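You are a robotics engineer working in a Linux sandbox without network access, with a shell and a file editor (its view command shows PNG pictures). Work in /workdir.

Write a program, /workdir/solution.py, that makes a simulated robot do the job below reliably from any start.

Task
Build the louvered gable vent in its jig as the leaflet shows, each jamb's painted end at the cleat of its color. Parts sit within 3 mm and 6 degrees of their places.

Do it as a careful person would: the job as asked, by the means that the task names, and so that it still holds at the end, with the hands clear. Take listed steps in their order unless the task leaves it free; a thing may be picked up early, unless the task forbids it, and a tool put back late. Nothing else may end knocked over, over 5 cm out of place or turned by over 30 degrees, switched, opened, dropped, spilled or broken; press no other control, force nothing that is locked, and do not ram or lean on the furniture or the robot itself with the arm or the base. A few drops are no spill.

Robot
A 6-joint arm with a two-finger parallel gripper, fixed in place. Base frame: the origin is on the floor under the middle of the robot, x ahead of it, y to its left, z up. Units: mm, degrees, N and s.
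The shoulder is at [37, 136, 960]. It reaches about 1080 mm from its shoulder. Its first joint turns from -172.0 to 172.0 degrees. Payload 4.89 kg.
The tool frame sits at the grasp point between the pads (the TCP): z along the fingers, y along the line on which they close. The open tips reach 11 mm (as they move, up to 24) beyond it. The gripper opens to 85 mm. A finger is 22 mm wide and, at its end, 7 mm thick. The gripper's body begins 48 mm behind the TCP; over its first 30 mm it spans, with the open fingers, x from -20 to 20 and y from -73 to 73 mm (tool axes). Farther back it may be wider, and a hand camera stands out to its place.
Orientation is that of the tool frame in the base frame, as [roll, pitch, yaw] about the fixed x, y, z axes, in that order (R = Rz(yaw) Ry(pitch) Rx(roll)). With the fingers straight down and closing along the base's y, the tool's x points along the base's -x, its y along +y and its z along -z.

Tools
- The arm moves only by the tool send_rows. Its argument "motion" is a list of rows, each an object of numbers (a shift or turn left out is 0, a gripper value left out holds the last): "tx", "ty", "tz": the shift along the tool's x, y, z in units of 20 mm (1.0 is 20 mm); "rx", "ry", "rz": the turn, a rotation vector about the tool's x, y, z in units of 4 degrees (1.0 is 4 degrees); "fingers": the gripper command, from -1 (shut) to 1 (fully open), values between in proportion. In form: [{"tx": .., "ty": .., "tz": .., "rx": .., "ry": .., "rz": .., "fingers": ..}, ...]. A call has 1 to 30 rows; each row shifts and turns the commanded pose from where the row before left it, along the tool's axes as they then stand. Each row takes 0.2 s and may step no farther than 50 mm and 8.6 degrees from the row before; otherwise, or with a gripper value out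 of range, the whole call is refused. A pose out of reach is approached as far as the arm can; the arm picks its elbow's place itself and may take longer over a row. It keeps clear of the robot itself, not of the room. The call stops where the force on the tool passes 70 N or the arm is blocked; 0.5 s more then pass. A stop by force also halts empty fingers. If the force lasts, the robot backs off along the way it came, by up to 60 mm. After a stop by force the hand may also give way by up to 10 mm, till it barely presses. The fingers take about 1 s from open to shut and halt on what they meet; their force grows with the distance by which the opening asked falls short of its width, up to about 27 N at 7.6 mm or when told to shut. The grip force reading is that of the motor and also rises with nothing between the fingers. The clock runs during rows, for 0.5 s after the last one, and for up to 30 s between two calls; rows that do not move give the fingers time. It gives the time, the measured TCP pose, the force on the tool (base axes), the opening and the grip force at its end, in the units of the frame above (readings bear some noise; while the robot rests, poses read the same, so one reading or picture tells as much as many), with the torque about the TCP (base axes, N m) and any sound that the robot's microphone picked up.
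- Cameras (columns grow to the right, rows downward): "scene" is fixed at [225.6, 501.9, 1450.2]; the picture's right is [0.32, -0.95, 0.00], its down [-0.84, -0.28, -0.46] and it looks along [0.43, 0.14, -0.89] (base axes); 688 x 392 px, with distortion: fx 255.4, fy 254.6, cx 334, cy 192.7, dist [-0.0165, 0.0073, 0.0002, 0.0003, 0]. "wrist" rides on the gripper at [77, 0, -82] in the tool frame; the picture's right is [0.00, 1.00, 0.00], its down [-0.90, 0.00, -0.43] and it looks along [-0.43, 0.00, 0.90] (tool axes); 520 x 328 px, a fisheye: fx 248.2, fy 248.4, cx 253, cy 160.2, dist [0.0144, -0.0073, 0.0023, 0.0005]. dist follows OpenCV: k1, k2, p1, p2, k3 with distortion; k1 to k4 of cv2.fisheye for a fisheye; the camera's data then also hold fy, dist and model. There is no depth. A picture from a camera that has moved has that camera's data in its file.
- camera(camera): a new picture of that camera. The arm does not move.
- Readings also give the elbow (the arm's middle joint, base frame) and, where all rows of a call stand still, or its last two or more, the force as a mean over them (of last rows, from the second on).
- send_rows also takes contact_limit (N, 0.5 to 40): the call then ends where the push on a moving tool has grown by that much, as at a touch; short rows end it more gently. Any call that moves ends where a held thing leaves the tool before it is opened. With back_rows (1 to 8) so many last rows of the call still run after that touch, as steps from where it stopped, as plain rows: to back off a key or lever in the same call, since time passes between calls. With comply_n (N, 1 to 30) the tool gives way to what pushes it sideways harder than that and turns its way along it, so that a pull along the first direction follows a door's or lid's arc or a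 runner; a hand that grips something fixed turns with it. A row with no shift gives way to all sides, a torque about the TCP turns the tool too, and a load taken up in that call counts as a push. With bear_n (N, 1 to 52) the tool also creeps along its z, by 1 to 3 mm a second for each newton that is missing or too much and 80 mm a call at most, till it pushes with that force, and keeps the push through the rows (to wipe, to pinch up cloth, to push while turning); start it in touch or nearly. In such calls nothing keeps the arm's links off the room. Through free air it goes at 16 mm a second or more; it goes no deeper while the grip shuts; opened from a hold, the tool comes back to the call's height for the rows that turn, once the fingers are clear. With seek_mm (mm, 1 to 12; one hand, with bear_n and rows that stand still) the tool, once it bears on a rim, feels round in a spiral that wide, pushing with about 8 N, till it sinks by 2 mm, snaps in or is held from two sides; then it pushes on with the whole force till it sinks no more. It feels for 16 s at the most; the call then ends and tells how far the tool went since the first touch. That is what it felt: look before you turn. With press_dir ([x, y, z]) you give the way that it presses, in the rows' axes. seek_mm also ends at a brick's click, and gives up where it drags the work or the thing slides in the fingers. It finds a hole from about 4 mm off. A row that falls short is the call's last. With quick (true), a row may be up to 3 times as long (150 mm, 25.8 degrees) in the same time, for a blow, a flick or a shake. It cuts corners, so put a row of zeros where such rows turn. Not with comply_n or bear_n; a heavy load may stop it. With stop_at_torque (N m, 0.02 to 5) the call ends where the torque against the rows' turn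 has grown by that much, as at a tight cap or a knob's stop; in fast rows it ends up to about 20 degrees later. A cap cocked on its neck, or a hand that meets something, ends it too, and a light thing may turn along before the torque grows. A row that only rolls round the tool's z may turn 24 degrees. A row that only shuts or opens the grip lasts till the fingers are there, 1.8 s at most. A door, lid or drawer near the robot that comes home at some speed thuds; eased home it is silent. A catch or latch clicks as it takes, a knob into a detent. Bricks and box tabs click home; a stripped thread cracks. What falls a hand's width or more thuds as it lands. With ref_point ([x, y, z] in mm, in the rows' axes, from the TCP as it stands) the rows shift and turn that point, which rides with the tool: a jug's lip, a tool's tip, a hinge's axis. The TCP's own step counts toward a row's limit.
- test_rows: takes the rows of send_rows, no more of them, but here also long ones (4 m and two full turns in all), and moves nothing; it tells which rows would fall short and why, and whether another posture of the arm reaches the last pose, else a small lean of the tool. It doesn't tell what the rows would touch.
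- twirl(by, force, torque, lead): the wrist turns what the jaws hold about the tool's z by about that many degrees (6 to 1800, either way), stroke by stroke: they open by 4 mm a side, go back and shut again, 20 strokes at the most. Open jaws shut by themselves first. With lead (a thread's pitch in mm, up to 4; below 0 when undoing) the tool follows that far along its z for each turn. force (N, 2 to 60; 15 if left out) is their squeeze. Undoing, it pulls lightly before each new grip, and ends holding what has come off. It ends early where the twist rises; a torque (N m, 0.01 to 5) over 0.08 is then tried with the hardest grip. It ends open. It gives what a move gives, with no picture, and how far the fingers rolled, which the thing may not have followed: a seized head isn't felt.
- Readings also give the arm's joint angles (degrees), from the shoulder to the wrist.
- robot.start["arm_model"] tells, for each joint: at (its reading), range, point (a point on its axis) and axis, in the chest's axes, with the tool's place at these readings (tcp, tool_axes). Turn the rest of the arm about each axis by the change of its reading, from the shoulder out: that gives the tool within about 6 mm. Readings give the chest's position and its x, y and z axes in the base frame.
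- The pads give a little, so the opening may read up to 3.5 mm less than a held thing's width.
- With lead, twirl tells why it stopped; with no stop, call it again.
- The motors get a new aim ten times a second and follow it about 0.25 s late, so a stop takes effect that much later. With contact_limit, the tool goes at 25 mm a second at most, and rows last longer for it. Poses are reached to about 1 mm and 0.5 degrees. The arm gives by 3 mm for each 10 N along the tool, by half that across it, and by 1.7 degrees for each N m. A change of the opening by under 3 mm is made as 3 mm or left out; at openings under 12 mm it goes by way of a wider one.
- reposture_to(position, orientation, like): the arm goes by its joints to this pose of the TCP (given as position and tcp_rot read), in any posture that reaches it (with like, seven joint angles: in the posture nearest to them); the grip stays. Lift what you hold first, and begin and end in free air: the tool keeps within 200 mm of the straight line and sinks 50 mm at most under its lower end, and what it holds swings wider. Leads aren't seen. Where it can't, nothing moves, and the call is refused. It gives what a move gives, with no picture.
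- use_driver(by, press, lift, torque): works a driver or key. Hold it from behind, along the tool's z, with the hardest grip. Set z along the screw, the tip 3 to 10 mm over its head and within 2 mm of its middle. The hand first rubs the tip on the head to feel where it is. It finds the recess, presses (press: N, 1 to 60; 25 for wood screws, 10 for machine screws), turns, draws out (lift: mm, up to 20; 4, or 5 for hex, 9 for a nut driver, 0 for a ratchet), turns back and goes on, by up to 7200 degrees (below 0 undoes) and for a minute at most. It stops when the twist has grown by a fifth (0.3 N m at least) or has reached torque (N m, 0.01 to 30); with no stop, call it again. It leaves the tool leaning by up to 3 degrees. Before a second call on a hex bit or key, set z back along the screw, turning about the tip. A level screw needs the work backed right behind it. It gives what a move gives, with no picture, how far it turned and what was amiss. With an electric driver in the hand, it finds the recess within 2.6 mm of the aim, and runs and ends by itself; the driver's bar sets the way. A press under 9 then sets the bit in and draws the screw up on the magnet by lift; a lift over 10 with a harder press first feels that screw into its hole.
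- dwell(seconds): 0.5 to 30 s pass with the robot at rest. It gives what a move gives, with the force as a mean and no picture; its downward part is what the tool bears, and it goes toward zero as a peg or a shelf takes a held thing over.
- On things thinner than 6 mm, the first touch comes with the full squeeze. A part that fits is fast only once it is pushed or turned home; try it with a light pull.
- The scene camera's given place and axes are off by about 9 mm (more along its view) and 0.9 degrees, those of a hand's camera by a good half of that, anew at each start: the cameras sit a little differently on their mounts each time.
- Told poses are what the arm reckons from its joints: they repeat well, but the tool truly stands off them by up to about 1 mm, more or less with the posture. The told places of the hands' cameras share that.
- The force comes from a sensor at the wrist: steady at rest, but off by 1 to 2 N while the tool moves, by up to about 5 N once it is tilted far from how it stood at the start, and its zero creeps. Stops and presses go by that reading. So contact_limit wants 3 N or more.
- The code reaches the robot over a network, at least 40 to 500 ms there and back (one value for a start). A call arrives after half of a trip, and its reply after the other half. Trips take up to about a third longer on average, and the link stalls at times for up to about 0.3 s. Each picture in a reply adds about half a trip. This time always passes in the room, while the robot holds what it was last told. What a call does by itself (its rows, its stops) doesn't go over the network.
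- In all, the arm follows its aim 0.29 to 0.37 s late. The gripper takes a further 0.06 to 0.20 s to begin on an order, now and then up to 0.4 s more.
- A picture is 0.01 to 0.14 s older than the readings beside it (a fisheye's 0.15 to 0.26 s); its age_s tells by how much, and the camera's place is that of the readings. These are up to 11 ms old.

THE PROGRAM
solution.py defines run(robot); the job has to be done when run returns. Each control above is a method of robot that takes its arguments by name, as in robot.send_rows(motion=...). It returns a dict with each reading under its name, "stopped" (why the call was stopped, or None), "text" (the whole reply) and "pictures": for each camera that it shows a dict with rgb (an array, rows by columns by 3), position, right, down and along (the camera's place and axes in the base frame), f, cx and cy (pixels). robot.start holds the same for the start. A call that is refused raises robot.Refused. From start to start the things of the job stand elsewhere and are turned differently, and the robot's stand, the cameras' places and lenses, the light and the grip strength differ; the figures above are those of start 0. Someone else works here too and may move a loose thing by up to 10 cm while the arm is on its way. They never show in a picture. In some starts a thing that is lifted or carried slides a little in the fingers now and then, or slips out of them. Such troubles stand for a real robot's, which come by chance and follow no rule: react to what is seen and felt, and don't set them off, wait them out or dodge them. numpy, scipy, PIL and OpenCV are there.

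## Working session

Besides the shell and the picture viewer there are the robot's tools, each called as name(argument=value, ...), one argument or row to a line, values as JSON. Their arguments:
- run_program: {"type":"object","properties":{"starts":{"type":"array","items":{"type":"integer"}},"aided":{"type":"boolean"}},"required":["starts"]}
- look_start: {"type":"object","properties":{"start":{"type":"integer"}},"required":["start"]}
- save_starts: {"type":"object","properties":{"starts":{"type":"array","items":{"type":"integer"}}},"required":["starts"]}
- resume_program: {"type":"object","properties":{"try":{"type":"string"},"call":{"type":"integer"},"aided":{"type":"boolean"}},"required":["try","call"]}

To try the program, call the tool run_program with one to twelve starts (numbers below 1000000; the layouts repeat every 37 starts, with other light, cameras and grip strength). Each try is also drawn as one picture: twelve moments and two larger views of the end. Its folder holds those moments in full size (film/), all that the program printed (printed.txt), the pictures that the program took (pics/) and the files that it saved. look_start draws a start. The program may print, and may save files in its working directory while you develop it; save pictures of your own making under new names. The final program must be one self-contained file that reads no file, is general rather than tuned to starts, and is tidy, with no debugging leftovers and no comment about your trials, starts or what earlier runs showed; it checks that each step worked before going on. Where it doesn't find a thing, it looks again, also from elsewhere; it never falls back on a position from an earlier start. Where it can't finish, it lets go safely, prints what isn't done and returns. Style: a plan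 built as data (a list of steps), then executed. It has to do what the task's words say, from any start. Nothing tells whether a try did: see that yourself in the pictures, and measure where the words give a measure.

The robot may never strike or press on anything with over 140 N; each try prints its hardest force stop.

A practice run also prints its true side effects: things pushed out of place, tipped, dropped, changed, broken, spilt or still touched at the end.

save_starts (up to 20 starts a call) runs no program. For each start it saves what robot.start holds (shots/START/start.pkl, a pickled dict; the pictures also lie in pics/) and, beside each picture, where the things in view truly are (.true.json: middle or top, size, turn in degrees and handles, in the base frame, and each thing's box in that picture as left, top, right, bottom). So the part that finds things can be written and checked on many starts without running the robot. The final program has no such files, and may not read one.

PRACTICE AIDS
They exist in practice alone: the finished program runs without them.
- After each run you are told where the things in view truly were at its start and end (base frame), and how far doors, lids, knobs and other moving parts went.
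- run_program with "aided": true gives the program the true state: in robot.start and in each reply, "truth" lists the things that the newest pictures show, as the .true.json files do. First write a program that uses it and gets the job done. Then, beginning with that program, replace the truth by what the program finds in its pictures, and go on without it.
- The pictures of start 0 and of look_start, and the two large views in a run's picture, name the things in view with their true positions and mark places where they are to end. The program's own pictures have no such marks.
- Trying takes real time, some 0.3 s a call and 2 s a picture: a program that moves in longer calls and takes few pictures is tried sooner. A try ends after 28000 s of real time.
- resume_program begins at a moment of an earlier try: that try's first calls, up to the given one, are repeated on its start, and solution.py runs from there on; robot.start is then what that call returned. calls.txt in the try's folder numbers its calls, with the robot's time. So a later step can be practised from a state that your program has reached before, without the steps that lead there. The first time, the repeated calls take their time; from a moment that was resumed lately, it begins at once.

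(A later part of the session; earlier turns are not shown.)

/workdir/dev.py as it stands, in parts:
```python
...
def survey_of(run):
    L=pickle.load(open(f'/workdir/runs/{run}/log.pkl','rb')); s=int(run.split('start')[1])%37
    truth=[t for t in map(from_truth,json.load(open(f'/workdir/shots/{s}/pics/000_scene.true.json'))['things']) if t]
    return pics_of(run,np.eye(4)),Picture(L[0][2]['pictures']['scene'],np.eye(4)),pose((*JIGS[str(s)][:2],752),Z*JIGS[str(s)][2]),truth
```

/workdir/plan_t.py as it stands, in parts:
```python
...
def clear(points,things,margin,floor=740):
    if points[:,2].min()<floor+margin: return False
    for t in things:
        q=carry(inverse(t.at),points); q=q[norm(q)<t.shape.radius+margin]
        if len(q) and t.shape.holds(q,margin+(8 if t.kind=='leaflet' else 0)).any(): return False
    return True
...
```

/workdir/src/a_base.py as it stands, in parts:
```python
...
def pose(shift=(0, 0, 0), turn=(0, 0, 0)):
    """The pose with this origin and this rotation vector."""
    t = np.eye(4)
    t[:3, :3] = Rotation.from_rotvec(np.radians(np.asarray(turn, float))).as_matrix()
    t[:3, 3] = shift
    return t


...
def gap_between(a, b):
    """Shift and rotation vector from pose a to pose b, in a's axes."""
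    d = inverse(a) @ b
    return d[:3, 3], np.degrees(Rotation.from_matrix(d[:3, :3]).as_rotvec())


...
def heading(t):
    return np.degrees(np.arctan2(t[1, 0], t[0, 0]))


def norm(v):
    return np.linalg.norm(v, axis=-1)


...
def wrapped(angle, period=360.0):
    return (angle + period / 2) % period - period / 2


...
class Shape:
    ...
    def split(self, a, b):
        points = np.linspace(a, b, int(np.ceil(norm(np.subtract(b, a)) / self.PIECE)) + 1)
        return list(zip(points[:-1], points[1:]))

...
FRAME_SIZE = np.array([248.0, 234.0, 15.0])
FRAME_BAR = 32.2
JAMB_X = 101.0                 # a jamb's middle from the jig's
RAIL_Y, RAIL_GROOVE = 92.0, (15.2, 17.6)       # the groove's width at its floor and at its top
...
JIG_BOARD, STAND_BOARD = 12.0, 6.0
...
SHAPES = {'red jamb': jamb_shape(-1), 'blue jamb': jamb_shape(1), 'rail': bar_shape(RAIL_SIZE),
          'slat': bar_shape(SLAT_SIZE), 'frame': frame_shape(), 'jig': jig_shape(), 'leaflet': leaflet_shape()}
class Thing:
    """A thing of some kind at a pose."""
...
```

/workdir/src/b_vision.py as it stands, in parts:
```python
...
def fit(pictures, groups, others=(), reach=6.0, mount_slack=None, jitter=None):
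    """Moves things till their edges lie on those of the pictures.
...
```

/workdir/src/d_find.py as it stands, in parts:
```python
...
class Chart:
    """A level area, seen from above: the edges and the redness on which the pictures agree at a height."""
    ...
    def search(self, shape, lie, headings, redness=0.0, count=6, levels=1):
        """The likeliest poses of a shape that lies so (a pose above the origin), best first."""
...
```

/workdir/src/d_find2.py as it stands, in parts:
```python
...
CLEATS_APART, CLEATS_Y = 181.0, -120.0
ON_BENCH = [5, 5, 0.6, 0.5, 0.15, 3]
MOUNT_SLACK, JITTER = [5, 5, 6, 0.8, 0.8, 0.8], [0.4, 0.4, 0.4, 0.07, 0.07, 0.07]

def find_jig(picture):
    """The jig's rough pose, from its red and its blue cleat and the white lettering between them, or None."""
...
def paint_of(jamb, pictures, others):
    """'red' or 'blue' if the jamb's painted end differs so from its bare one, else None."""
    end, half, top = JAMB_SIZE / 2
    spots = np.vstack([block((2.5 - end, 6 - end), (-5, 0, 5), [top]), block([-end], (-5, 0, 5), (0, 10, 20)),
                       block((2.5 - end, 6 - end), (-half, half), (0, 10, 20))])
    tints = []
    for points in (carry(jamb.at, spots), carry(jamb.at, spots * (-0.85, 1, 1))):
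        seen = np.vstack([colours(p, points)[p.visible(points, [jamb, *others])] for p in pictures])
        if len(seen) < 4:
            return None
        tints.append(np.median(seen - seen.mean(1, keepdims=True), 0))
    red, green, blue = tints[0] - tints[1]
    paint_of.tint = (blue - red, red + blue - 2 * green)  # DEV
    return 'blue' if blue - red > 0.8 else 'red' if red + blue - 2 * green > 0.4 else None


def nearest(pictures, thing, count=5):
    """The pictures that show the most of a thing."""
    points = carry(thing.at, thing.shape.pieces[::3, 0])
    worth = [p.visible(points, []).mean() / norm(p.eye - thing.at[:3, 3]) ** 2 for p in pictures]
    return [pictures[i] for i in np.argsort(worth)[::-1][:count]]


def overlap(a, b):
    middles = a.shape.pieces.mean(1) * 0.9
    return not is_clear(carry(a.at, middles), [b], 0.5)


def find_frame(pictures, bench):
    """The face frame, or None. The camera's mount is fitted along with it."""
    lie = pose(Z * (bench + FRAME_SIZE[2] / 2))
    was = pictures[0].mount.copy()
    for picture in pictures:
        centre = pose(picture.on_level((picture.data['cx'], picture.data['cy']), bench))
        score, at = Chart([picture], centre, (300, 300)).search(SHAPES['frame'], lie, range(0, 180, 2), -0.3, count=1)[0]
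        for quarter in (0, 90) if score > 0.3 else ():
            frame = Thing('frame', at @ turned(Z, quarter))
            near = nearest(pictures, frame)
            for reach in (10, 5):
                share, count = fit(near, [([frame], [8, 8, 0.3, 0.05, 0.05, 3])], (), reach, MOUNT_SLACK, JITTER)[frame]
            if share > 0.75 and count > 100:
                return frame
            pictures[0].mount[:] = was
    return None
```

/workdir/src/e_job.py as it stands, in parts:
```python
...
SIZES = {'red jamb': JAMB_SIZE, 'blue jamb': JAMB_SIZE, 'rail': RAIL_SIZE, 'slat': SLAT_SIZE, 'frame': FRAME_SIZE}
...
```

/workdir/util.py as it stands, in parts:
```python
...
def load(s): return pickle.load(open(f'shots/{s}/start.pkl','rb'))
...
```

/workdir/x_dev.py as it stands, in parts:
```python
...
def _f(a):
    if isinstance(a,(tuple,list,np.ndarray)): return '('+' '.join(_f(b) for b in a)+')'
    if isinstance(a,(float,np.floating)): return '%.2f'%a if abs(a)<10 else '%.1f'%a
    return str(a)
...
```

```bash
cd /workdir && python - <<'E'
s=open('src/d_find2.py').read()
s=s.replace("for reach in (10, 5):\n                share","for reach in (16, 10, 6, 4):\n                share").replace("[5, 5, 6, 0.8, 0.8, 0.8]","[6, 6, 8, 0.8, 0.8, 0.8]").replace("score > 0.3 else","score > 0.25 else")
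s+='''

def find_bars(pictures, jig, kinds, known):
    """As many of these bars as can be seen standing on the bench or in the stand."""
    chart = Chart(pictures, jig @ pose((20, 50, 0)), (580, 350))
    bench = jig[2, 3] - JIG_BOARD
    tried = []
    for kind in set(kinds):
        feet = {'slat': [STAND_BOARD], 'rail': [0, STAND_BOARD]}.get(kind, [0])
        for foot in feet:
            lie = pose(Z * (bench + foot + SIZES[kind][2] / 2))
            headings = range(0, 360 if 'jamb' in kind else 180, 2)
            for score, at in chart.search(SHAPES[kind], lie, headings, 0.12, count=7 + 2 * kinds.count(kind)):
                bar = Thing(kind, at)
                near = nearest(pictures, bar)
                for reach in (6, 3):
                    share, count = fit(near, [([bar], ON_BENCH)], known, reach)[bar]
                tried.append((share, count, score, bar, paint_of(bar, near, known) if 'jamb' in kind else None, paint_of.__dict__.get('tint')))
    return sorted(tried, key=lambda t: -t[0])
'''
open('src/d_find2.py','w').write(s)
s=open('src/e_job.py').read()
l=[x for x in s.splitlines(True) if x.startswith('SIZES =')][0]
open('src/e_job.py','w').write(s.replace(l,''))
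s=open('src/a_base.py').read()
s=s.replace("FRAME_BAR = 32.2\n",l+"FRAME_BAR = 32.2\n")
open('src/a_base.py','w').write(s)
E
cat > t10.py <<'E'
from dev import *
cv2.setNumThreads(1)
runs=[r.split('/')[1] for r in sorted(glob.glob('runs/016*'))+sorted(glob.glob('runs/007*'))+sorted(glob.glob('runs/017*'))[:5]]
for run in runs[int(sys.argv[1])::2]:
    P,sc,J,T=survey_of(run); t0=time.time()
    J0=find_jig(sc)
    fr=find_frame(P,740)
    r=Chart(P,J0,(190,190)).search(SHAPES['jig'],pose(Z*752),np.arange(-8,8.1,1),count=2,levels=4)
    jig=Thing('jig',r[0][1]); f=fit(nearest(P,jig,6),[([jig],[3,3,.5,.1,.1,1])],[fr],5)
    R=find_bars(P,jig.at,['red jamb','blue jamb']+['rail']*2+['slat']*4,[jig,fr]); o=[]
    for share,count,score,b,paint,tint in R[:17]:
        t=min(T,key=lambda t:norm(t.at[:3,3]-b.at[:3,3])); e=gap_between(t.at,b.at)
        ok=t.kind==b.kind and norm(e[0])<3.5 and abs(wrapped(e[1][2],360 if 'jamb' in b.kind else 180))<3
        o.append(('%s%s%.2f'%(b.kind[:2].upper() if ok else b.kind[:2],'' if ok or norm(e[0])>15 else '~',share))+(' %s(%.1f,%.1f)'%(paint,*tint) if 'jamb' in b.kind and norm(e[0])<15 else ''))
    print(run,'%.0fs'%(time.time()-t0),' '.join(o),flush=True)
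E
export OMP_NUM_THREADS=1 OPENBLAS_NUM_THREADS=1; python t10.py 0 & python t10.py 1; wait
```

```text
016_start41 27s SL0.92 SL0.88 SL0.88 BL0.86 blue(1.3,0.2) RA0.86 RA0.86 RA0.85 RA0.84 RE0.84 red(-0.4,0.7) SL0.81 re~0.75 None(-0.0,-0.0) sl~0.71 bl~0.68 None(0.0,-0.0) ra~0.66 sl0.65 sl0.64 sl0.63
016_start47 27s SL0.91 SL0.90 RA0.89 RA0.89 SL0.88 RE0.88 red(-0.3,0.9) SL0.88 RA0.88 BL0.87 blue(1.6,0.2) re~0.77 None(0.2,-0.0) bl~0.74 None(-0.1,-0.0) sl~0.71 ra~0.69 sl~0.67 sl~0.66 sl~0.65 sl0.59
016_start60 25s RA0.91 RA0.87 SL0.86 SL0.85 SL0.84 BL0.82 blue(1.7,0.2) RE0.81 red(-0.4,1.0) RA0.79 SL0.79 RA0.78 re~0.65 None(0.1,-0.0) sl~0.62 ra~0.62 sl0.61 ra~0.58 ra~0.55 ra~0.55
016_start58 25s RA0.86 SL0.86 BL0.85 blue(1.5,0.2) SL0.83 SL0.82 SL0.80 RE0.77 red(-0.3,0.8) RA0.77 RA0.75 re~0.71 None(0.0,0.0) sl~0.66 bl~0.65 None(-0.1,-0.0) sl0.61 ra~0.60 ra~0.60 sl~0.59 ra~0.57
016_start72 22s RA0.99 RA0.99 SL0.89 SL0.89 BL0.88 blue(1.7,0.2) RE0.84 red(-0.4,0.8) SL0.83 RA0.82 sl~0.82 RA0.81 re~0.77 None(-0.0,-0.0) ra~0.72 ra~0.70 bl~0.68 None(0.1,0.0) sl0.67 sl0.67 sl0.64
016_start63 23s RA0.80 SL0.80 RA0.80 BL0.80 blue(1.0,0.3) RA0.79 RE0.77 red(-0.2,0.8) RA0.75 SL0.75 SL0.68 SL0.65 re~0.64 None(-0.0,-0.0) bl~0.61 None(-0.1,-0.0) sl0.57 sl~0.57 ra~0.56 ra~0.55 ra~0.54
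007_start33 22s RA0.91 RA0.90 RE0.88 red(-0.3,0.9) BL0.87 blue(1.6,0.2) SL0.85 RA0.83 SL0.83 sl~0.81 RA0.80 sl~0.80 re~0.76 None(0.2,0.0) sl0.75 bl~0.72 None(-0.1,-0.0) sl~0.68 ra0.67 sl0.65 sl~0.65
007_start2 23s SL0.86 SL0.85 SL0.84 RA0.81 RA0.81 RA0.80 RE0.75 red(-0.3,0.8) SL0.75 BL0.73 blue(1.2,0.3) ra~0.66 bl~0.62 None(-0.1,-0.0) ra~0.60 bl~0.60 None(0.3,0.0) re~0.59 None(0.0,-0.0) ra0.58 ra~0.58 sl~0.58
017_start74 22s SL0.89 BL0.89 blue(1.5,0.2) RA0.87 RA0.87 RE0.84 red(-0.2,0.8) SL0.84 SL0.83 SL0.83 RA0.81 re~0.73 None(0.0,-0.0) sl0.72 sl0.70 bl~0.67 None(-0.0,-0.0) ra0.66 sl~0.65 sl~0.64 ra~0.64
007_start35 23s RA0.99 RA0.99 BL0.89 blue(1.5,0.2) SL0.87 SL0.86 RE0.85 red(-0.5,0.9) RA0.85 SL0.84 RA0.83 sl~0.83 re~0.77 None(0.0,0.0) sl0.73 sl0.72 sl~0.71 bl~0.69 None(-0.0,0.0) sl~0.66 ra~0.65
017_start76 24s SL0.92 SL0.86 SL0.85 RA0.82 BL0.82 blue(1.4,0.2) RA0.82 RA0.81 RE0.79 red(-0.3,0.8) sl~0.75 re~0.74 None(0.0,0.0) sl0.68 ra~0.66 bl~0.65 None(-0.0,-0.0) sl0.64 sl~0.63 ra0.61 ra0.59
017_start75 25s SL0.83 RE0.80 red(-0.3,0.7) SL0.79 BL0.79 blue(1.6,0.2) SL0.79 RA0.79 RA0.78 SL0.78 RA0.75 ra~0.69 re~0.67 None(0.0,0.0) ra~0.65 bl~0.63 None(-0.1,-0.0) sl0.63 sl0.62 ra~0.62 sl0.61
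017_start78 25s SL0.88 RA0.85 RA0.85 RA0.84 SL0.84 SL0.84 RE0.80 red(-0.3,0.6) SL0.78 BL0.77 blue(1.3,0.2) sl~0.70 bl~0.68 None(0.1,-0.1) ra~0.67 sl0.64 re~0.63 None(-0.1,0.0) sl0.62 sl0.60 sl0.60
017_start77 26s SL0.86 RA0.83 RE0.83 red(-0.3,0.7) RA0.83 SL0.82 SL0.80 BL0.80 blue(1.5,0.2) SL0.79 RA0.72 RA0.71 re~0.69 None(0.0,0.0) bl~0.67 None(-0.1,-0.0) sl0.67 sl0.64 sl0.63 sl0.63 ra~0.61
```

```bash
cd /workdir && python - <<'E'
import pickle,glob,collections
c=collections.Counter()
for f in glob.glob('runs/*/log.pkl'):
    for n,k,o in pickle.load(open(f,'rb')):
        if o.get('stopped'): c[o['stopped']]+=1; last=o
print(c); print(last['text']); print(last.keys())
E
cat runs/014_start0/printed.txt | cut -c1-170 | head -60; cat runs/015_start0/printed.txt | cut -c1-170
```

```text
Counter()
pick rail 0.20 (0.86 35.8) ((-1.62 -0.61 -0.17) (0.00 -0.02 0.25))
 shut None 14.7 (0.00 0.00 1.10) ((0.24 0.05 -0.02) (0.21 0.02 0.14))
 up 14.7 (0.20 -0.30 -0.70) (0.03 0.02 0.01)
 check (0.49 15.8) ((0.34 -0.06 0.01) (0.00 -0.00 -0.12)) jig (0.84 135.1) ((0.67 -0.18 -0.20) (0.05 -0.03 -0.17))
 bring ((0.42 -1.08 0.37) (0.41 -0.28 -0.38))
 bring ((-0.44 -0.19 0.45) (-0.44 0.61 -0.31))
 bring ((0.06 -0.16 0.55) (0.06 -0.06 0.14))
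  low None ((0.36 0.10 0.46) (0.36 0.20 0.05)) (0.28 -0.02 0.10) (-0.00 0.04 0.03)
  out None ((0.31 -0.46 -0.14) (0.31 -0.35 -0.55)) (-0.30 -0.26 -0.30) (0.03 -0.03 0.02)
  level None ((0.36 0.22 0.25) (0.36 0.32 0.19)) (0.28 -0.02 -0.10) (0.01 0.03 0.02)
  mid None ((1.04 -0.39 -0.05) (1.04 -0.28 -0.11)) (0.22 0.05 -0.20) (0.00 0.04 0.03)
  -10 None ((0.65 0.07 0.35) (0.65 0.17 0.29)) (0.35 -0.10 0.20) (0.01 0.06 0.03)
  -25 None ((0.62 -0.21 0.45) (0.62 -0.11 0.39)) (0.04 -0.36 -0.30) (0.04 -0.00 0.01)
  -51 None ((0.35 -0.05 0.65) (0.35 0.05 0.59)) (0.22 0.05 -0.00) (-0.01 0.02 0.02)
 placed red jamb (0.83 49.1) ((-101.0 -0.65 28.0) (-0.00 -0.00 90.0))
 placed blue jamb (1.00 52.8) ((100.9 0.03 28.0) (0.00 -0.00 90.3))
 placed rail (0.81 36.0) ((0.84 -92.3 31.0) (0.10 0.05 0.30))
pick rail 27.0 (0.82 30.8) ((-0.88 -0.96 -0.04) (0.02 -0.00 0.27))
 shut None 14.7 (-0.80 -0.30 0.30) ((0.37 -0.15 0.28) (-0.13 -0.32 0.03))
 up 14.7 (-1.10 -0.20 -1.60) (0.00 -0.16 0.07)
 check (0.50 14.0) ((-0.02 -0.19 0.01) (0.01 -0.00 0.02)) jig (0.67 35.6) ((0.11 -0.55 -0.03) (-0.01 -0.00 0.05))
 bring ((0.11 -0.02 0.64) (0.11 -0.33 0.01))
  low None ((0.38 -0.19 0.74) (0.37 -0.49 0.12)) (-0.50 -0.95 -0.50) (0.12 -0.03 0.12)
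  out None ((-0.01 -0.61 0.98) (-0.02 -0.91 0.01)) (-0.73 -0.23 -0.80) (0.01 -0.00 0.05)
  level None ((0.16 0.53 0.16) (0.16 0.04 0.24)) (-0.38 -1.25 -0.40) (0.14 -0.01 0.13)
  mid None ((0.71 0.08 -0.04) (0.71 -0.40 0.04)) (-0.58 -1.16 -0.50) (0.16 0.00 0.14)
  -10 None ((0.71 0.08 0.06) (0.71 -0.40 0.14)) (-0.42 -0.89 -0.80) (0.11 -0.00 0.10)
  -25 None ((0.53 -0.33 -0.24) (0.53 -0.81 -0.16)) (-1.05 -0.77 -0.30) (0.12 -0.03 0.10)
  -51 None ((0.35 0.04 0.46) (0.35 -0.44 0.54)) (-1.02 -1.27 -0.40) (0.15 -0.08 0.13)
 placed red jamb (0.85 39.8) ((-101.0 -0.24 28.0) (-0.00 -0.00 90.0))
 placed blue jamb (0.84 95.2) ((101.0 0.80 28.0) (0.01 0.01 90.0))
 placed rail (0.82 38.0) ((0.76 -91.2 31.0) (0.09 0.05 0.51))
 placed rail (0.95 37.7) ((-0.54 91.6 31.0) (0.14 -0.02 0.34))
SNAP rails call 45
pick slat 0.20 (0.90 34.2) ((-0.03 -0.26 0.19) (-0.00 0.02 0.27))
 shut None 8.00 (0.00 -0.70 0.70) ((-0.04 -0.52 -0.03) (0.02 -0.04 -0.12))
 up 8.00 (0.00 0.10 -0.20) (-0.02 0.00 0.00)
 check (1.00 14.8) ((-0.18 -0.45 0.01) (0.02 -0.00 -0.09)) jig (0.81 69.1) ((-0.33 -0.03 -0.03) (0.03 -0.00 -0.10))
 bring ((0.12 0.66 0.49) (0.11 -0.31 0.64))
 bring ((-0.01 0.60 0.18) (-0.01 -0.02 0.33))
 bring ((0.27 0.01 0.09) (0.27 0.10 0.24))
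  low None ((0.07 0.31 -0.12) (0.07 0.04 0.04)) (0.03 -0.50 0.30) (0.06 -0.00 0.03)
  out None ((0.78 -0.58 -0.60) (0.78 -0.50 -0.44)) (-0.21 0.09 0.00) (0.01 0.08 0.02)
  level None ((0.42 0.33 -0.31) (0.42 0.07 -0.16)) (0.39 -0.46 0.50) (0.06 0.10 0.01)
  mid None ((0.23 -0.13 -0.63) (0.23 -0.40 -0.12)) (0.68 -0.33 -0.00) (0.06 0.09 0.02)
  lean None ((0.22 -0.44 0.45) (0.22 -0.18 -0.67)) (0.11 -1.36 0.60) (0.24 0.02 -0.02)
 placed red jamb (0.81 65.2) ((-100.6 -0.09 28.0) (-0.00 -0.00 90.0))
 placed blue jamb (0.98 63.0) ((101.4 -0.45 28.0) (0.01 0.01 90.1))
 placed rail (0.97 48.5) ((1.05 -91.7 31.0) (0.06 0.05 0.33))
 placed rail (0.90 37.6) ((0.84 91.2 31.0) (0.17 -0.02 0.20))
 placed slat (0.79 46.2) ((1.12 -54.8 29.5) (-35.0 -0.06 0.05))
pick slat 0.20 (0.87 34.2) ((-0.57 -0.24 -0.12) (-0.00 0.02 0.01))
 shut None 8.00 (-0.30 -0.70 0.90) ((-0.04 -0.18 -0.22) (-0.18 -0.03 0.04))
 up 8.00 (-0.30 -0.30 -0.30) (0.04 -0.02 0.01)
 check (0.93 14.8) ((-0.04 -0.35 0.01) (0.02 -0.00 -0.06)) jig (0.80 58.4) ((0.19 -0.42 0.12) (-0.04 -0.03 -0.03))
 bring ((0.82 0.17 0.25) (0.82 0.17 0.00))
  low None ((0.69 0.32 -0.05) (0.69 0.33 -0.30)) (0.12 -0.29 0.30) (0.03 0.01 0.03)
  out None ((0.14 0.59 0.24) (0.14 0.60 -0.35)) (-0.67 -0.45 0.60) (0.02 0.02 0.02)
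  level None ((0.04 0.50 0.22) (0.04 0.51 0.33)) (-0.01 -0.14 0.20) (-0.03 0.04 0.01)
  mid None ((0.05 0.51 -0.08) (0.05 0.51 0.03)) (0.55 -0.18 0.20) (0.01 0.06 0.00)
pick frame 0 (0.75 132.3) ((-0.35 0.47 -0.64) (-0.00 -0.01 -0.04))
 shut None 31.9 (-0.10 -0.40 1.10) ((0.35 -0.22 -0.41) (0.02 -0.15 -0.21))
 up 31.9 (0.20 -0.60 -1.70) (-0.06 0.16 0.00)
 check (0.50 55.5) ((-2.63 -0.34 1.75) (0.43 0.99 -0.06)) jig (0.00 1.00) ((-0.18 -0.21 -0.14) (0.11 -0.05 -0.03))
 bring ((0.25 -0.09 -0.30) (0.25 -0.07 -0.24))
  12 None ((0.25 -0.09 0.20) (0.25 -0.07 0.26)) (0.54 -0.32 -1.20) (0.03 0.27 0.03)
  9 None ((0.31 -0.17 0.40) (0.31 -0.14 0.46)) (0.47 -0.38 -1.00) (0.04 0.20 0.04)
  6 None ((-0.16 0.05 0.30) (-0.16 0.08 0.36)) (0.05 -0.21 -1.30) (0.02 0.18 0.02)
  3 None ((-0.35 0.27 1.61) (-0.35 0.29 0.80)) (0.61 -0.40 -0.30) (-0.04 0.10 0.03)
  0 None ((-0.12 0.11 3.03) (-0.13 -0.32 0.92)) (0.32 -0.53 1.50) (0.01 -0.30 -0.03)
  -2 None ((0.16 0.06 4.23) (0.15 -0.37 2.12)) (-0.53 -0.47 3.30) (0.06 -0.33 -0.02)
 placed red jamb (0.00 0.00) ((-101.0 -0.49 28.0) (-0.01 -0.01 90.2))
 placed blue jamb (0.49 8.88) ((101.1 0.23 28.1) (0.01 -0.01 89.8))
 placed rail (0.73 17.0) ((1.15 -91.6 31.0) (0.01 0.05 0.10))
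 placed rail (1.00 5.44) ((1.37 92.3 31.0) (0.25 -0.01 -0.03))
 placed slat (0.92 39.9) ((1.40 -54.9 29.7) (-35.0 -0.09 -0.05))
 placed slat (0.92 26.5) ((1.02 -19.4 29.9) (-34.9 0.06 0.01))
 placed slat (0.83 26.3) ((1.21 16.6 29.8) (-34.9 0.18 -0.03))
 placed slat (0.45 6.68) ((0.94 53.3 29.0) (-34.7 0.06 -0.08))
 placed frame (0.67 114.1) ((0.63 -0.22 63.3) (-0.10 0.47 -179.8))Traceback (most recent call last):
  File "<stdin>", line 6, in <module>
NameError: name 'last' is not defined. Did you mean: 'list'?
```

```bash
cd /workdir && cat plan_t.py; sed -n 1,200p runs/014_start0/solution.py >/dev/null; tail -32 runs/014_start0/solution.py | cut -c1-200; tail -16 runs/015_start0/solution.py | cut -c1-200
```

```text
from dev import *
jigs=json.load(open('jigs.json')); leaf=pickle.load(open('leaf.pkl','rb'))
class R: pass
def hand_points(opening):
    half,tip=opening/2,finger_reach(opening)
    side=np.vstack([block(np.linspace(-11,11,4),(half,half+7),[tip]),block(np.linspace(-11,11,4),[half+13],tip-np.array([12,24,36])),
        block((-20,0,20),(half+5,half+16,half+27),[tip-48]),block((-20,0,20),(25,half+30),(-50,-75))])
    body=np.vstack([block(np.linspace(-20,20,7),np.linspace(-18,18,7),[-48]),block(np.linspace(-38,38,9),np.linspace(-36,36,7),[-78]),
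        block(np.linspace(55,100,7),np.linspace(-24,24,7),(-72,-105))]+[np.array(ring((0,0,-z),r))[:,0] for z,r in((130,45),(180,45),(230,60),(290,65))])
    return np.vstack([side,side*(1,-1,1)]),body
def clear(points,things,margin,floor=740):
    if points[:,2].min()<floor+margin: return False
    for t in things:
        q=carry(inverse(t.at),points); q=q[norm(q)<t.shape.radius+margin]
        if len(q) and t.shape.holds(q,margin+(8 if t.kind=='leaflet' else 0)).any(): return False
    return True
def cands(kind):
    size=SIZES[kind]; out=[]
    for tilt in (-15,0,10,20,30,40,45):
        least=np.interp(tilt,(-15,0,10,20,30,40,45),(45,20,14,6,-5,-25,-35))+size[0]/2-100
        for along in least+np.array([0,15,30,45]):
            if along>75: continue
            for side in (0,180):
                g=turned(Z,side)@pose((along,0,size[2]/2-24))@DOWN@turned(Y,tilt)@pose(-Z*finger_reach(size[1]))
                for lean in (0,4,-4,8,-8,12,-12,16,-16,20,-20,25,-25,30,-30):
                    for tw in (0,5,-5,9,-9):
                        if lean and tw and abs(tw)>5: continue
                        c=abs(tilt)*.5+max(abs(along)-20,0)*.4+abs(lean)*3+abs(tw)*3
                        out.append((c,tilt,along,side,lean,tw,g))
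    return sorted(out,key=lambda c:c[0])
C={k:cands(k) for k in ('red jamb','blue jamb','rail','slat')}
for s in range(37):
    r=R(); r.start=pickle.load(open(f'shots/{s}/start.pkl','rb')); arm=Arm(r)
    J=pose((*jigs[str(s)][:2],752),Z*jigs[str(s)][2])
    T=[t for t in map(from_truth,json.load(open(f'shots/{s}/pics/000_scene.true.json'))['things']) if t]
    fixed=[Thing('jig',J),Thing('leaflet',leaf[s])]; line=[]
    steps=[('red jamb',pose((-101,0,28),Z*90)),('blue jamb',pose((101,0,28),Z*90))]+[('rail',pose((0,y,31+60))) for y in (-92,92)]+[('slat',pose((0,y,56+26+10))) for y in MOUTHS_Y]
    for kind,seat in steps:
        ts=[t for t in T if t.kind==kind]
        if not ts: line.append(kind[:4]+' unseen'); continue
        t=min(ts,key=lambda t:norm(t.at[:2,3])); T.remove(t); res=None; w=SIZES[kind][1]
        for c,tilt,along,side,lean,tw,g in C[kind]:
            piv=pose((g[0,3],0,SIZES[kind][2]/2-12)); pick=t.at@piv@pose(turn=X*lean)@pose(turn=Z*tw)@inverse(piv)@g
            if not arm.reaches(pick,6): continue
            seats=[q for q in ([J@seat] if 'jamb' in kind else [J@seat,J@seat@turned(Z,180)]) if arm.reaches(q@g,6)]
            if not seats: continue
            f,b=hand_points(w+14+abs(lean)*.5+abs(tw)*.4)
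            if not(clear(carry(pick,f),T+fixed,2) and clear(carry(pick,b),T+fixed+[t],4)): continue
            if not any(clear(carry(q@g,np.vstack([f,b])),T+fixed,2) for q in seats): continue
            res=(tilt,int(along),lean,tw); break
        fixed.append(Thing(kind,J@seat@pose((0,0,-60 if 'jamb' not in kind else 0))))
        st='S' if t.at[2,3]-SIZES[kind][2]/2>743 else ''
        if res is None or res[0] or res[2] or res[3] or res[1]>30: line.append(f'{kind[:4]}{st}{res}')
    mx=[max([a for a in range(-10,36) if any(arm.reaches(J@pose((0,y-5.5,56))@turned(X,-a)@pose((0,4.4,22))@turned(Z,z)@pose((20.5,0,26))@DOWN,6) for z in(0,180))],default=None) for y in MOUTHS_Y]
    print(s,mx,' '.join(line))
    d=dict(arm={k:v for k,v in arm.__dict__.items() if k not in('robot','reading')},
           jig=job.jig.at,leaflet=job.leaflet.at,loose=[(t.kind,t.at) for t in job.loose],placed=[(t.kind,t.at) for t in job.placed],
           held=job.held and (job.held.kind,job.held.at),hold=job.hold)
    pickle.dump(d,open('snap_%s.pkl'%name,'wb')); print('SNAP',name,'call',len(robot.log)-1)
def restore(robot,blob):
    d=pickle.loads(base64.b64decode(blob))
    job=Job.__new__(Job); arm=job.arm=Arm.__new__(Arm); arm.__dict__.update(d['arm']); arm.robot=robot
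    arm.reading=robot.dwell(seconds=.5)
    if 'sag' not in d['arm']: arm.sag=np.zeros(3)
    job.jig=Thing('jig',d['jig']); job.loose=[Thing(*t) for t in d['loose']]; job.placed=[Thing(*t) for t in d['placed']]
    job.leaflet=Thing('leaflet',d.get('leaflet',d['jig']@pose((-60,144,-12),Z*-2)))
    job.held=d['held'] and Thing(*d['held']); job.hold=d['hold']
    return job


BLOB=b'gASVfgoAAAAAAAB9lCiMA2FybZR9lCiMB2NvbW1hbmSUjBZudW1weS5fY29yZS5tdWx0aWFycmF5lIwMX3JlY29uc3RydWN0lJOUjAVudW1weZSMB25kYXJyYXmUk5RLAIWUQwFilIeUUpQoSwFLBEsEhpRoB4wFZHR5cGWUk5SMAmY4lImIh5RSlChLA4wBP


def run(robot):
    robot=Rec(robot); job=restore(robot,BLOB); arm=job.arm; J=job.jig.at
    try:
        arm.mount[:]=pose((1.22,1.9,3.24),(0.01,.21,.44))
        job.placed[0].at=J@pose((-101.1,-.6,28),Z*90); job.placed[1].at=J@pose((100.6,.4,28),Z*90)
        for y in (-92,92):
            rail=min((t for t in job.loose if t.kind=='rail'),key=lambda t:norm(t.at[:2,3]))
            job.put_rail(y,job.pick(rail,J@pose((0,y,31))))
        snap(job,robot,'rails')
        for y,lean in zip(MOUTHS_Y,(22,10,0,0)):
            t=min((t for t in job.loose if t.kind=='slat'),key=lambda t:norm(t.at[:2,3]))
            job.put_slat(y,job.pick(t,J@pose((0,y,80))),lean)
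        snap(job,robot,'slats')
    finally: robot.save()
    arm.reading=robot.dwell(seconds=.5)
    if 'sag' not in d['arm']: arm.sag=np.zeros(3)
    job.jig=Thing('jig',d['jig']); job.loose=[Thing(*t) for t in d['loose']]; job.placed=[Thing(*t) for t in d['placed']]
    job.leaflet=Thing('leaflet',d.get('leaflet',d['jig']@pose((-60,144,-12),Z*-2)))
    job.held=d['held'] and Thing(*d['held']); job.hold=d['hold']
    return job


BLOB=b'gASVhQsAAAAAAAB9lCiMA2FybZR9lCiMB2NvbW1hbmSUjBZudW1weS5fY29yZS5tdWx0aWFycmF5lIwMX3JlY29uc3RydWN0lJOUjAVudW1weZSMB25kYXJyYXmUk5RLAIWUQwFilIeUUpQoSwFLBEsEhpRoB4wFZHR5cGWUk5SMAmY4lImIh5RSlChLA4wBP


def run(robot):
    robot=Rec(robot); job=restore(robot,BLOB); arm=job.arm; J=job.jig.at
    try:
        job.put_frame(job.pick(job.loose[0],J@pose((0,0,63.3))))
    finally: robot.save()
```

```bash
cd /workdir && python - <<'E'
s=open('src/d_find2.py').read()
s=s[:s.index('def find_bars')]
s=s.replace("    paint_of.tint = (blue - red, red + blue - 2 * green)  # DEV\n","").replace("blue - red > 0.8","blue - red > 0.6").replace("2 * green > 0.4","2 * green > 0.3")
s+='''def standing(bar, bench):
    """The bar's pose, set upright on the bench or in the stand, whichever is nearer."""
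    half = SIZES[bar.kind][2] / 2
    foot = min(FEET[bar.kind], key=lambda f: abs(bench + f + half - bar.at[2, 3]))
    return pose((*bar.at[:2, 3], bench + foot + half), Z * heading(bar.at))


def find_bars(pictures, jig, kinds, known):
    """As many of these bars as can be seen standing on the bench or in the stand."""
    chart = Chart(pictures, jig @ pose((20, 50, 0)), (580, 350))
    bench, wanted, found = jig[2, 3] - JIG_BOARD, list(kinds), []
    shares = {}
    for kind in dict.fromkeys(kinds):
        for foot in FEET[kind]:
            lie = pose(Z * (bench + foot + SIZES[kind][2] / 2))
            headings = range(0, 360 if 'jamb' in kind else 180, 2)
            for _, at in chart.search(SHAPES[kind], lie, headings, 0.12, count=5 + 2 * kinds.count(kind)):
                shares[Thing(kind, at)] = None

    def rate(bar):
        near = nearest(pictures, bar)
        for reach in (6, 3):
            share, count = fit(near, [([bar], ON_BENCH)], known + found, reach)[bar]
        painted = 'jamb' not in bar.kind or paint_of(bar, near, known + found) == bar.kind.split()[0]
        return share * (count > 40 and painted and not any(overlap(bar, t) for t in known + found))

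    while wanted:
        shares = {bar: rate(bar) if share is None else share for bar, share in shares.items() if bar.kind in wanted}
        best = max(shares, key=shares.get, default=None)
        if best is None or shares[best] < 0.66:
            break
        note(' found', best.kind, shares[best], gap_between(jig, best.at)[0])  # DEV
        best.at = standing(best, bench)
        found.append(best)
        wanted.remove(best.kind)
        shares = {bar: None if norm(bar.at[:3, 3] - best.at[:3, 3]) < 110 else share
                  for bar, share in shares.items() if share > 0.5 and bar is not best and not overlap(bar, best)}
        if best.at[2, 3] - SIZES[best.kind][2] / 2 > bench + 1:
            for kind, side in itertools.product(('slat', 'rail'), (-1, 1)):
                shares[Thing(kind, best.at @ pose(Y * side * STAND_PITCH))] = None
    return found
'''
s=s.replace("ON_BENCH = [5","STAND_PITCH = 45.7\nFEET = {'red jamb': [0], 'blue jamb': [0], 'rail': [0, STAND_BOARD], 'slat': [STAND_BOARD]}\nON_BENCH = [5")
open('src/d_find2.py','w').write(s)
E
cat > t10.py <<'E'
from dev import *
cv2.setNumThreads(1)
_n=note; LOG=[]
def note(*a): LOG.append(a)
runs=[r.split('/')[1] for r in sorted(glob.glob('runs/016*'))+sorted(glob.glob('runs/007*'))+sorted(glob.glob('runs/017*'))]
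for run in runs[int(sys.argv[1])::2]:
    P,sc,J,T=survey_of(run); t0=time.time(); LOG.clear()
    J0=find_jig(sc)
    fr=find_frame(P,740)
    r=Chart(P,J0,(190,190)).search(SHAPES['jig'],pose(Z*752),np.arange(-8,8.1,1),count=2,levels=4)
    jig=Thing('jig',r[0][1]); f=fit(nearest(P,jig,6),[([jig],[3,3,.5,.1,.1,1])],[fr],5)
    R=find_bars(P,jig.at,['red jamb','blue jamb']+['rail']*2+['slat']*4,[jig,fr]); o=[]
    for b,l in zip(R,LOG):
        t=min(T,key=lambda t:norm(t.at[:3,3]-b.at[:3,3])); e=gap_between(t.at,b.at)
        ok=t.kind==b.kind and norm(e[0])<3.5 and abs(wrapped(e[1][2],360 if 'jamb' in b.kind else 180))<3
        o.append('%s%.2f'%(b.kind[:2].upper() if ok else '!!'+b.kind[:2]+_f(e[0]),l[2]))
    print(run,len(R),'%.0fs'%(time.time()-t0),' '.join(o),flush=True)
E
export OMP_NUM_THREADS=1 OPENBLAS_NUM_THREADS=1; python t10.py 0 & python t10.py 1; wait
```

```text
 found slat 0.92 (339.7 -37.6 19.8)
 found slat 0.93 (349.1 -82.6 19.8)
 found slat 0.88 (330.1 7.43 19.7)
 found slat 0.87 (358.5 -127.8 20.0)
 found blue jamb 0.86 (147.9 -54.7 16.1)
 found rail 0.86 (333.0 227.5 13.5)
 found rail 0.85 (320.6 52.6 18.5)
 found red jamb 0.84 (-165.2 25.0 16.1)
016_start41 8 26s 
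 found slat 0.91 (334.2 -117.8 19.1)
 found slat 0.90 (335.0 -71.5 19.3)
 found rail 0.89 (337.0 66.9 18.0)
 found slat 0.88 (335.6 -25.5 19.4)
 found red jamb 0.88 (-171.6 -54.2 15.9)
 found slat 0.88 (336.5 20.7 19.6)
 found rail 0.88 (73.7 175.4 13.1)
 found blue jamb 0.87 (169.3 -18.4 16.2)
016_start47 8 27s 
 found rail 0.91 (338.3 229.2 13.1)
 found slat 0.86 (310.6 -75.1 19.9)
 found slat 0.85 (330.9 14.5 20.1)
 found slat 0.84 (320.9 -30.5 20.0)
 found blue jamb 0.82 (86.8 155.9 16.6)
 found red jamb 0.81 (-152.1 68.8 16.4)
 found rail 0.80 (351.2 104.2 18.9)
 found slat 0.79 (299.6 -119.9 19.5)
016_start60 8 26s 
 found rail 0.86 (288.6 210.5 12.2)
 found slat 0.86 (334.4 -68.9 18.9)
 found blue jamb 0.85 (150.6 -11.1 15.7)
 found slat 0.83 (345.3 22.5 18.9)
 found rail 0.84 (350.5 68.7 17.3)
 found slat 0.82 (328.5 -114.7 18.6)
 found slat 0.81 (339.7 -23.2 18.9)
 found red jamb 0.77 (-159.3 -59.4 16.0)
016_start58 8 27s 
 found rail 0.80 (348.5 143.1 17.9)
 found rail 0.87 (355.5 188.5 17.7)
 found blue jamb 0.80 (158.2 97.2 16.0)
 found slat 0.78 (333.4 49.9 19.9)
 found red jamb 0.77 (-153.9 -15.7 16.5)
 found slat 0.76 (326.5 6.40 19.3)
 found slat 0.72 (341.4 97.2 19.9)
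 found slat 0.69 (319.1 -38.8 19.4)
016_start63 8 26s 
 found rail 0.99 (303.7 232.0 13.3)
 found slat 0.89 (319.3 -98.2 20.0)
 found slat 0.89 (314.2 -144.1 19.9)
 found blue jamb 0.88 (178.4 14.2 16.2)
 found red jamb 0.84 (-152.4 41.8 16.3)
 found slat 0.84 (323.9 -52.6 19.9)
 found slat 0.88 (328.8 -6.53 19.9)
 found rail 0.85 (333.2 39.2 18.4)
016_start72 8 28s 
 found slat 0.86 (284.7 -7.18 19.7)
 found slat 0.86 (287.3 -53.4 19.5)
 found slat 0.84 (290.4 -99.5 19.7)
 found rail 0.81 (281.4 39.3 18.1)
 found rail 0.81 (376.4 182.4 13.2)
 found slat 0.75 (293.4 -145.1 20.1)
 found red jamb 0.75 (-151.7 1.24 15.9)
 found blue jamb 0.73 (150.0 160.3 16.8)
007_start2 8 27s 
 found rail 0.91 (171.4 -146.9 12.3)
 found red jamb 0.88 (-149.7 16.4 16.1)
 found blue jamb 0.87 (150.6 82.1 16.1)
 found slat 0.85 (343.6 19.5 19.4)
 found slat 0.92 (338.7 -72.6 19.7)
 found slat 0.87 (341.2 -26.4 19.3)
 found rail 0.83 (350.1 157.5 18.4)
 found slat 0.83 (346.0 65.5 19.0)
007_start33 8 27s 
 found rail 0.99 (304.2 232.4 12.6)
 found blue jamb 0.89 (178.8 14.3 16.1)
 found slat 0.87 (314.7 -144.3 19.8)
 found slat 0.88 (319.7 -98.4 19.7)
 found slat 0.88 (324.0 -52.6 19.6)
 found slat 0.92 (329.1 -6.74 19.4)
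 found rail 0.87 (333.6 39.4 18.3)
 found red jamb 0.85 (-152.4 42.0 16.1)
007_start35 8 27s 
 found slat 0.89 (322.2 -81.7 19.7)
 found blue jamb 0.89 (147.2 -44.4 16.3)
 found rail 0.87 (340.5 55.8 18.0)
 found slat 0.85 (334.6 9.60 19.8)
 found red jamb 0.84 (-192.4 -4.52 16.3)
 found slat 0.84 (328.3 -36.1 19.7)
 found slat 0.83 (315.6 -127.3 19.7)
 found rail 0.81 (287.1 196.8 13.1)
017_start74 8 28s 
 found slat 0.83 (323.5 3.44 20.0)
 found red jamb 0.80 (-167.4 -45.2 16.3)
 found slat 0.79 (329.1 -42.0 19.8)
 found slat 0.89 (334.6 -88.1 19.8)
 found slat 0.85 (340.1 -133.9 20.1)
 found blue jamb 0.79 (168.8 29.2 16.4)
 found rail 0.79 (317.7 48.7 18.3)
 found rail 0.75 (348.5 200.7 14.4)
017_start75 8 27s 
 found slat 0.92 (290.4 -98.5 19.4)
 found slat 0.86 (287.3 -52.9 19.2)
 found slat 0.84 (293.0 -144.7 19.2)
 found rail 0.84 (281.4 39.7 17.6)
 found slat 0.83 (284.9 -6.60 19.3)
 found blue jamb 0.82 (149.7 160.7 16.2)
 found rail 0.81 (375.7 182.7 12.2)
 found red jamb 0.79 (-151.4 0.76 16.3)
017_start76 8 27s 
 found slat 0.86 (356.6 -42.1 20.3)
 found slat 0.86 (351.9 -87.8 20.3)
 found slat 0.86 (346.9 -133.6 20.2)
 found rail 0.83 (370.8 95.8 18.4)
 found red jamb 0.83 (-160.5 -52.4 16.1)
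 found blue jamb 0.80 (192.6 95.4 16.6)
 found slat 0.79 (361.5 3.74 20.1)
 found rail 0.75 (350.2 179.1 14.8)
017_start77 8 28s 
 found slat 0.88 (349.1 -82.0 19.5)
 found slat 0.91 (358.4 -127.2 19.8)
 found rail 0.85 (332.5 228.1 13.2)
 found rail 0.85 (320.2 53.1 18.2)
 found slat 0.85 (329.9 8.04 20.0)
 found slat 0.84 (339.4 -36.7 19.6)
 found red jamb 0.80 (-165.3 24.2 16.4)
 found blue jamb 0.77 (147.8 -54.6 16.3)
017_start78 8 27s 
 found blue jamb 0.89 (207.3 0.14 15.9)
 found slat 0.89 (375.9 -10.5 19.7)
 found rail 0.88 (340.7 123.6 18.5)
 found rail 0.92 (329.3 167.8 18.3)
 found slat 0.88 (352.8 78.9 20.0)
 found slat 0.86 (364.2 34.2 19.9)
 found red jamb 0.84 (-162.8 16.1 16.1)
 found slat 0.81 (387.7 -55.1 19.9)
017_start79 8 27s 
 found slat 0.88 (323.4 -72.2 19.2)
 found rail 0.87 (277.8 242.0 13.6)
 found slat 0.87 (319.4 -118.0 18.8)
 found red jamb 0.86 (-143.5 -83.8 15.9)
 found slat 0.83 (327.2 -26.2 19.3)
 found rail 0.83 (338.6 111.9 17.9)
 found blue jamb 0.82 (171.9 28.0 16.2)
 found slat 0.77 (331.1 19.7 19.4)
017_start80 8 27s 
 found rail 0.91 (414.5 175.4 13.3)
 found slat 0.88 (324.1 -112.5 19.6)
 found slat 0.92 (326.1 -158.8 19.6)
 found rail 0.88 (318.5 25.9 18.5)
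 found slat 0.86 (322.2 -66.3 19.8)
 found red jamb 0.85 (-175.7 -29.9 15.9)
 found slat 0.85 (320.5 -20.4 19.8)
 found blue jamb 0.85 (165.7 115.5 16.2)
017_start81 8 27s 
 found blue jamb 0.90 (184.6 72.1 16.3)
 found slat 0.87 (326.1 -129.9 19.5)
 found slat 0.87 (333.7 -84.4 19.6)
 found rail 0.86 (364.1 97.8 17.9)
 found red jamb 0.85 (-184.2 -31.4 16.4)
 found slat 0.83 (341.3 -39.1 19.6)
 found slat 0.83 (349.0 6.44 19.5)
 found rail 0.83 (338.8 217.2 13.3)
017_start82 8 27s 
 found rail 0.95 (74.0 175.2 13.4)
 found slat 0.90 (336.6 20.7 20.1)
 found rail 0.90 (337.1 67.2 18.5)
 found slat 0.86 (335.1 -71.3 19.0)
 found slat 0.86 (335.7 -25.2 19.8)
 found red jamb 0.84 (-171.6 -54.6 16.2)
 found slat 0.82 (334.5 -117.7 19.1)
 found blue jamb 0.82 (169.5 -18.5 16.3)
017_start84 8 26s 
 found rail 0.91 (362.4 131.4 18.5)
 found blue jamb 0.90 (158.4 30.3 16.3)
 found slat 0.90 (342.7 -98.5 19.9)
 found slat 0.89 (346.7 -52.4 19.8)
 found red jamb 0.87 (-157.9 -70.7 16.1)
 found slat 0.87 (354.8 39.2 20.2)
 found rail 0.88 (358.2 85.3 18.7)
 found slat 0.84 (350.7 -6.53 20.1)
017_start83 8 27s 
 found rail 0.89 (363.5 79.3 18.5)
 found rail 0.92 (369.4 124.8 18.6)
 found slat 0.88 (352.2 -12.4 19.7)
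 found slat 0.87 (346.5 -58.3 19.4)
 found slat 0.87 (357.8 33.1 19.8)
 found blue jamb 0.85 (157.7 -72.3 16.2)
 found slat 0.82 (340.6 -104.1 19.0)
 found red jamb 0.79 (-151.6 48.9 16.1)
017_start85 8 27s 
```

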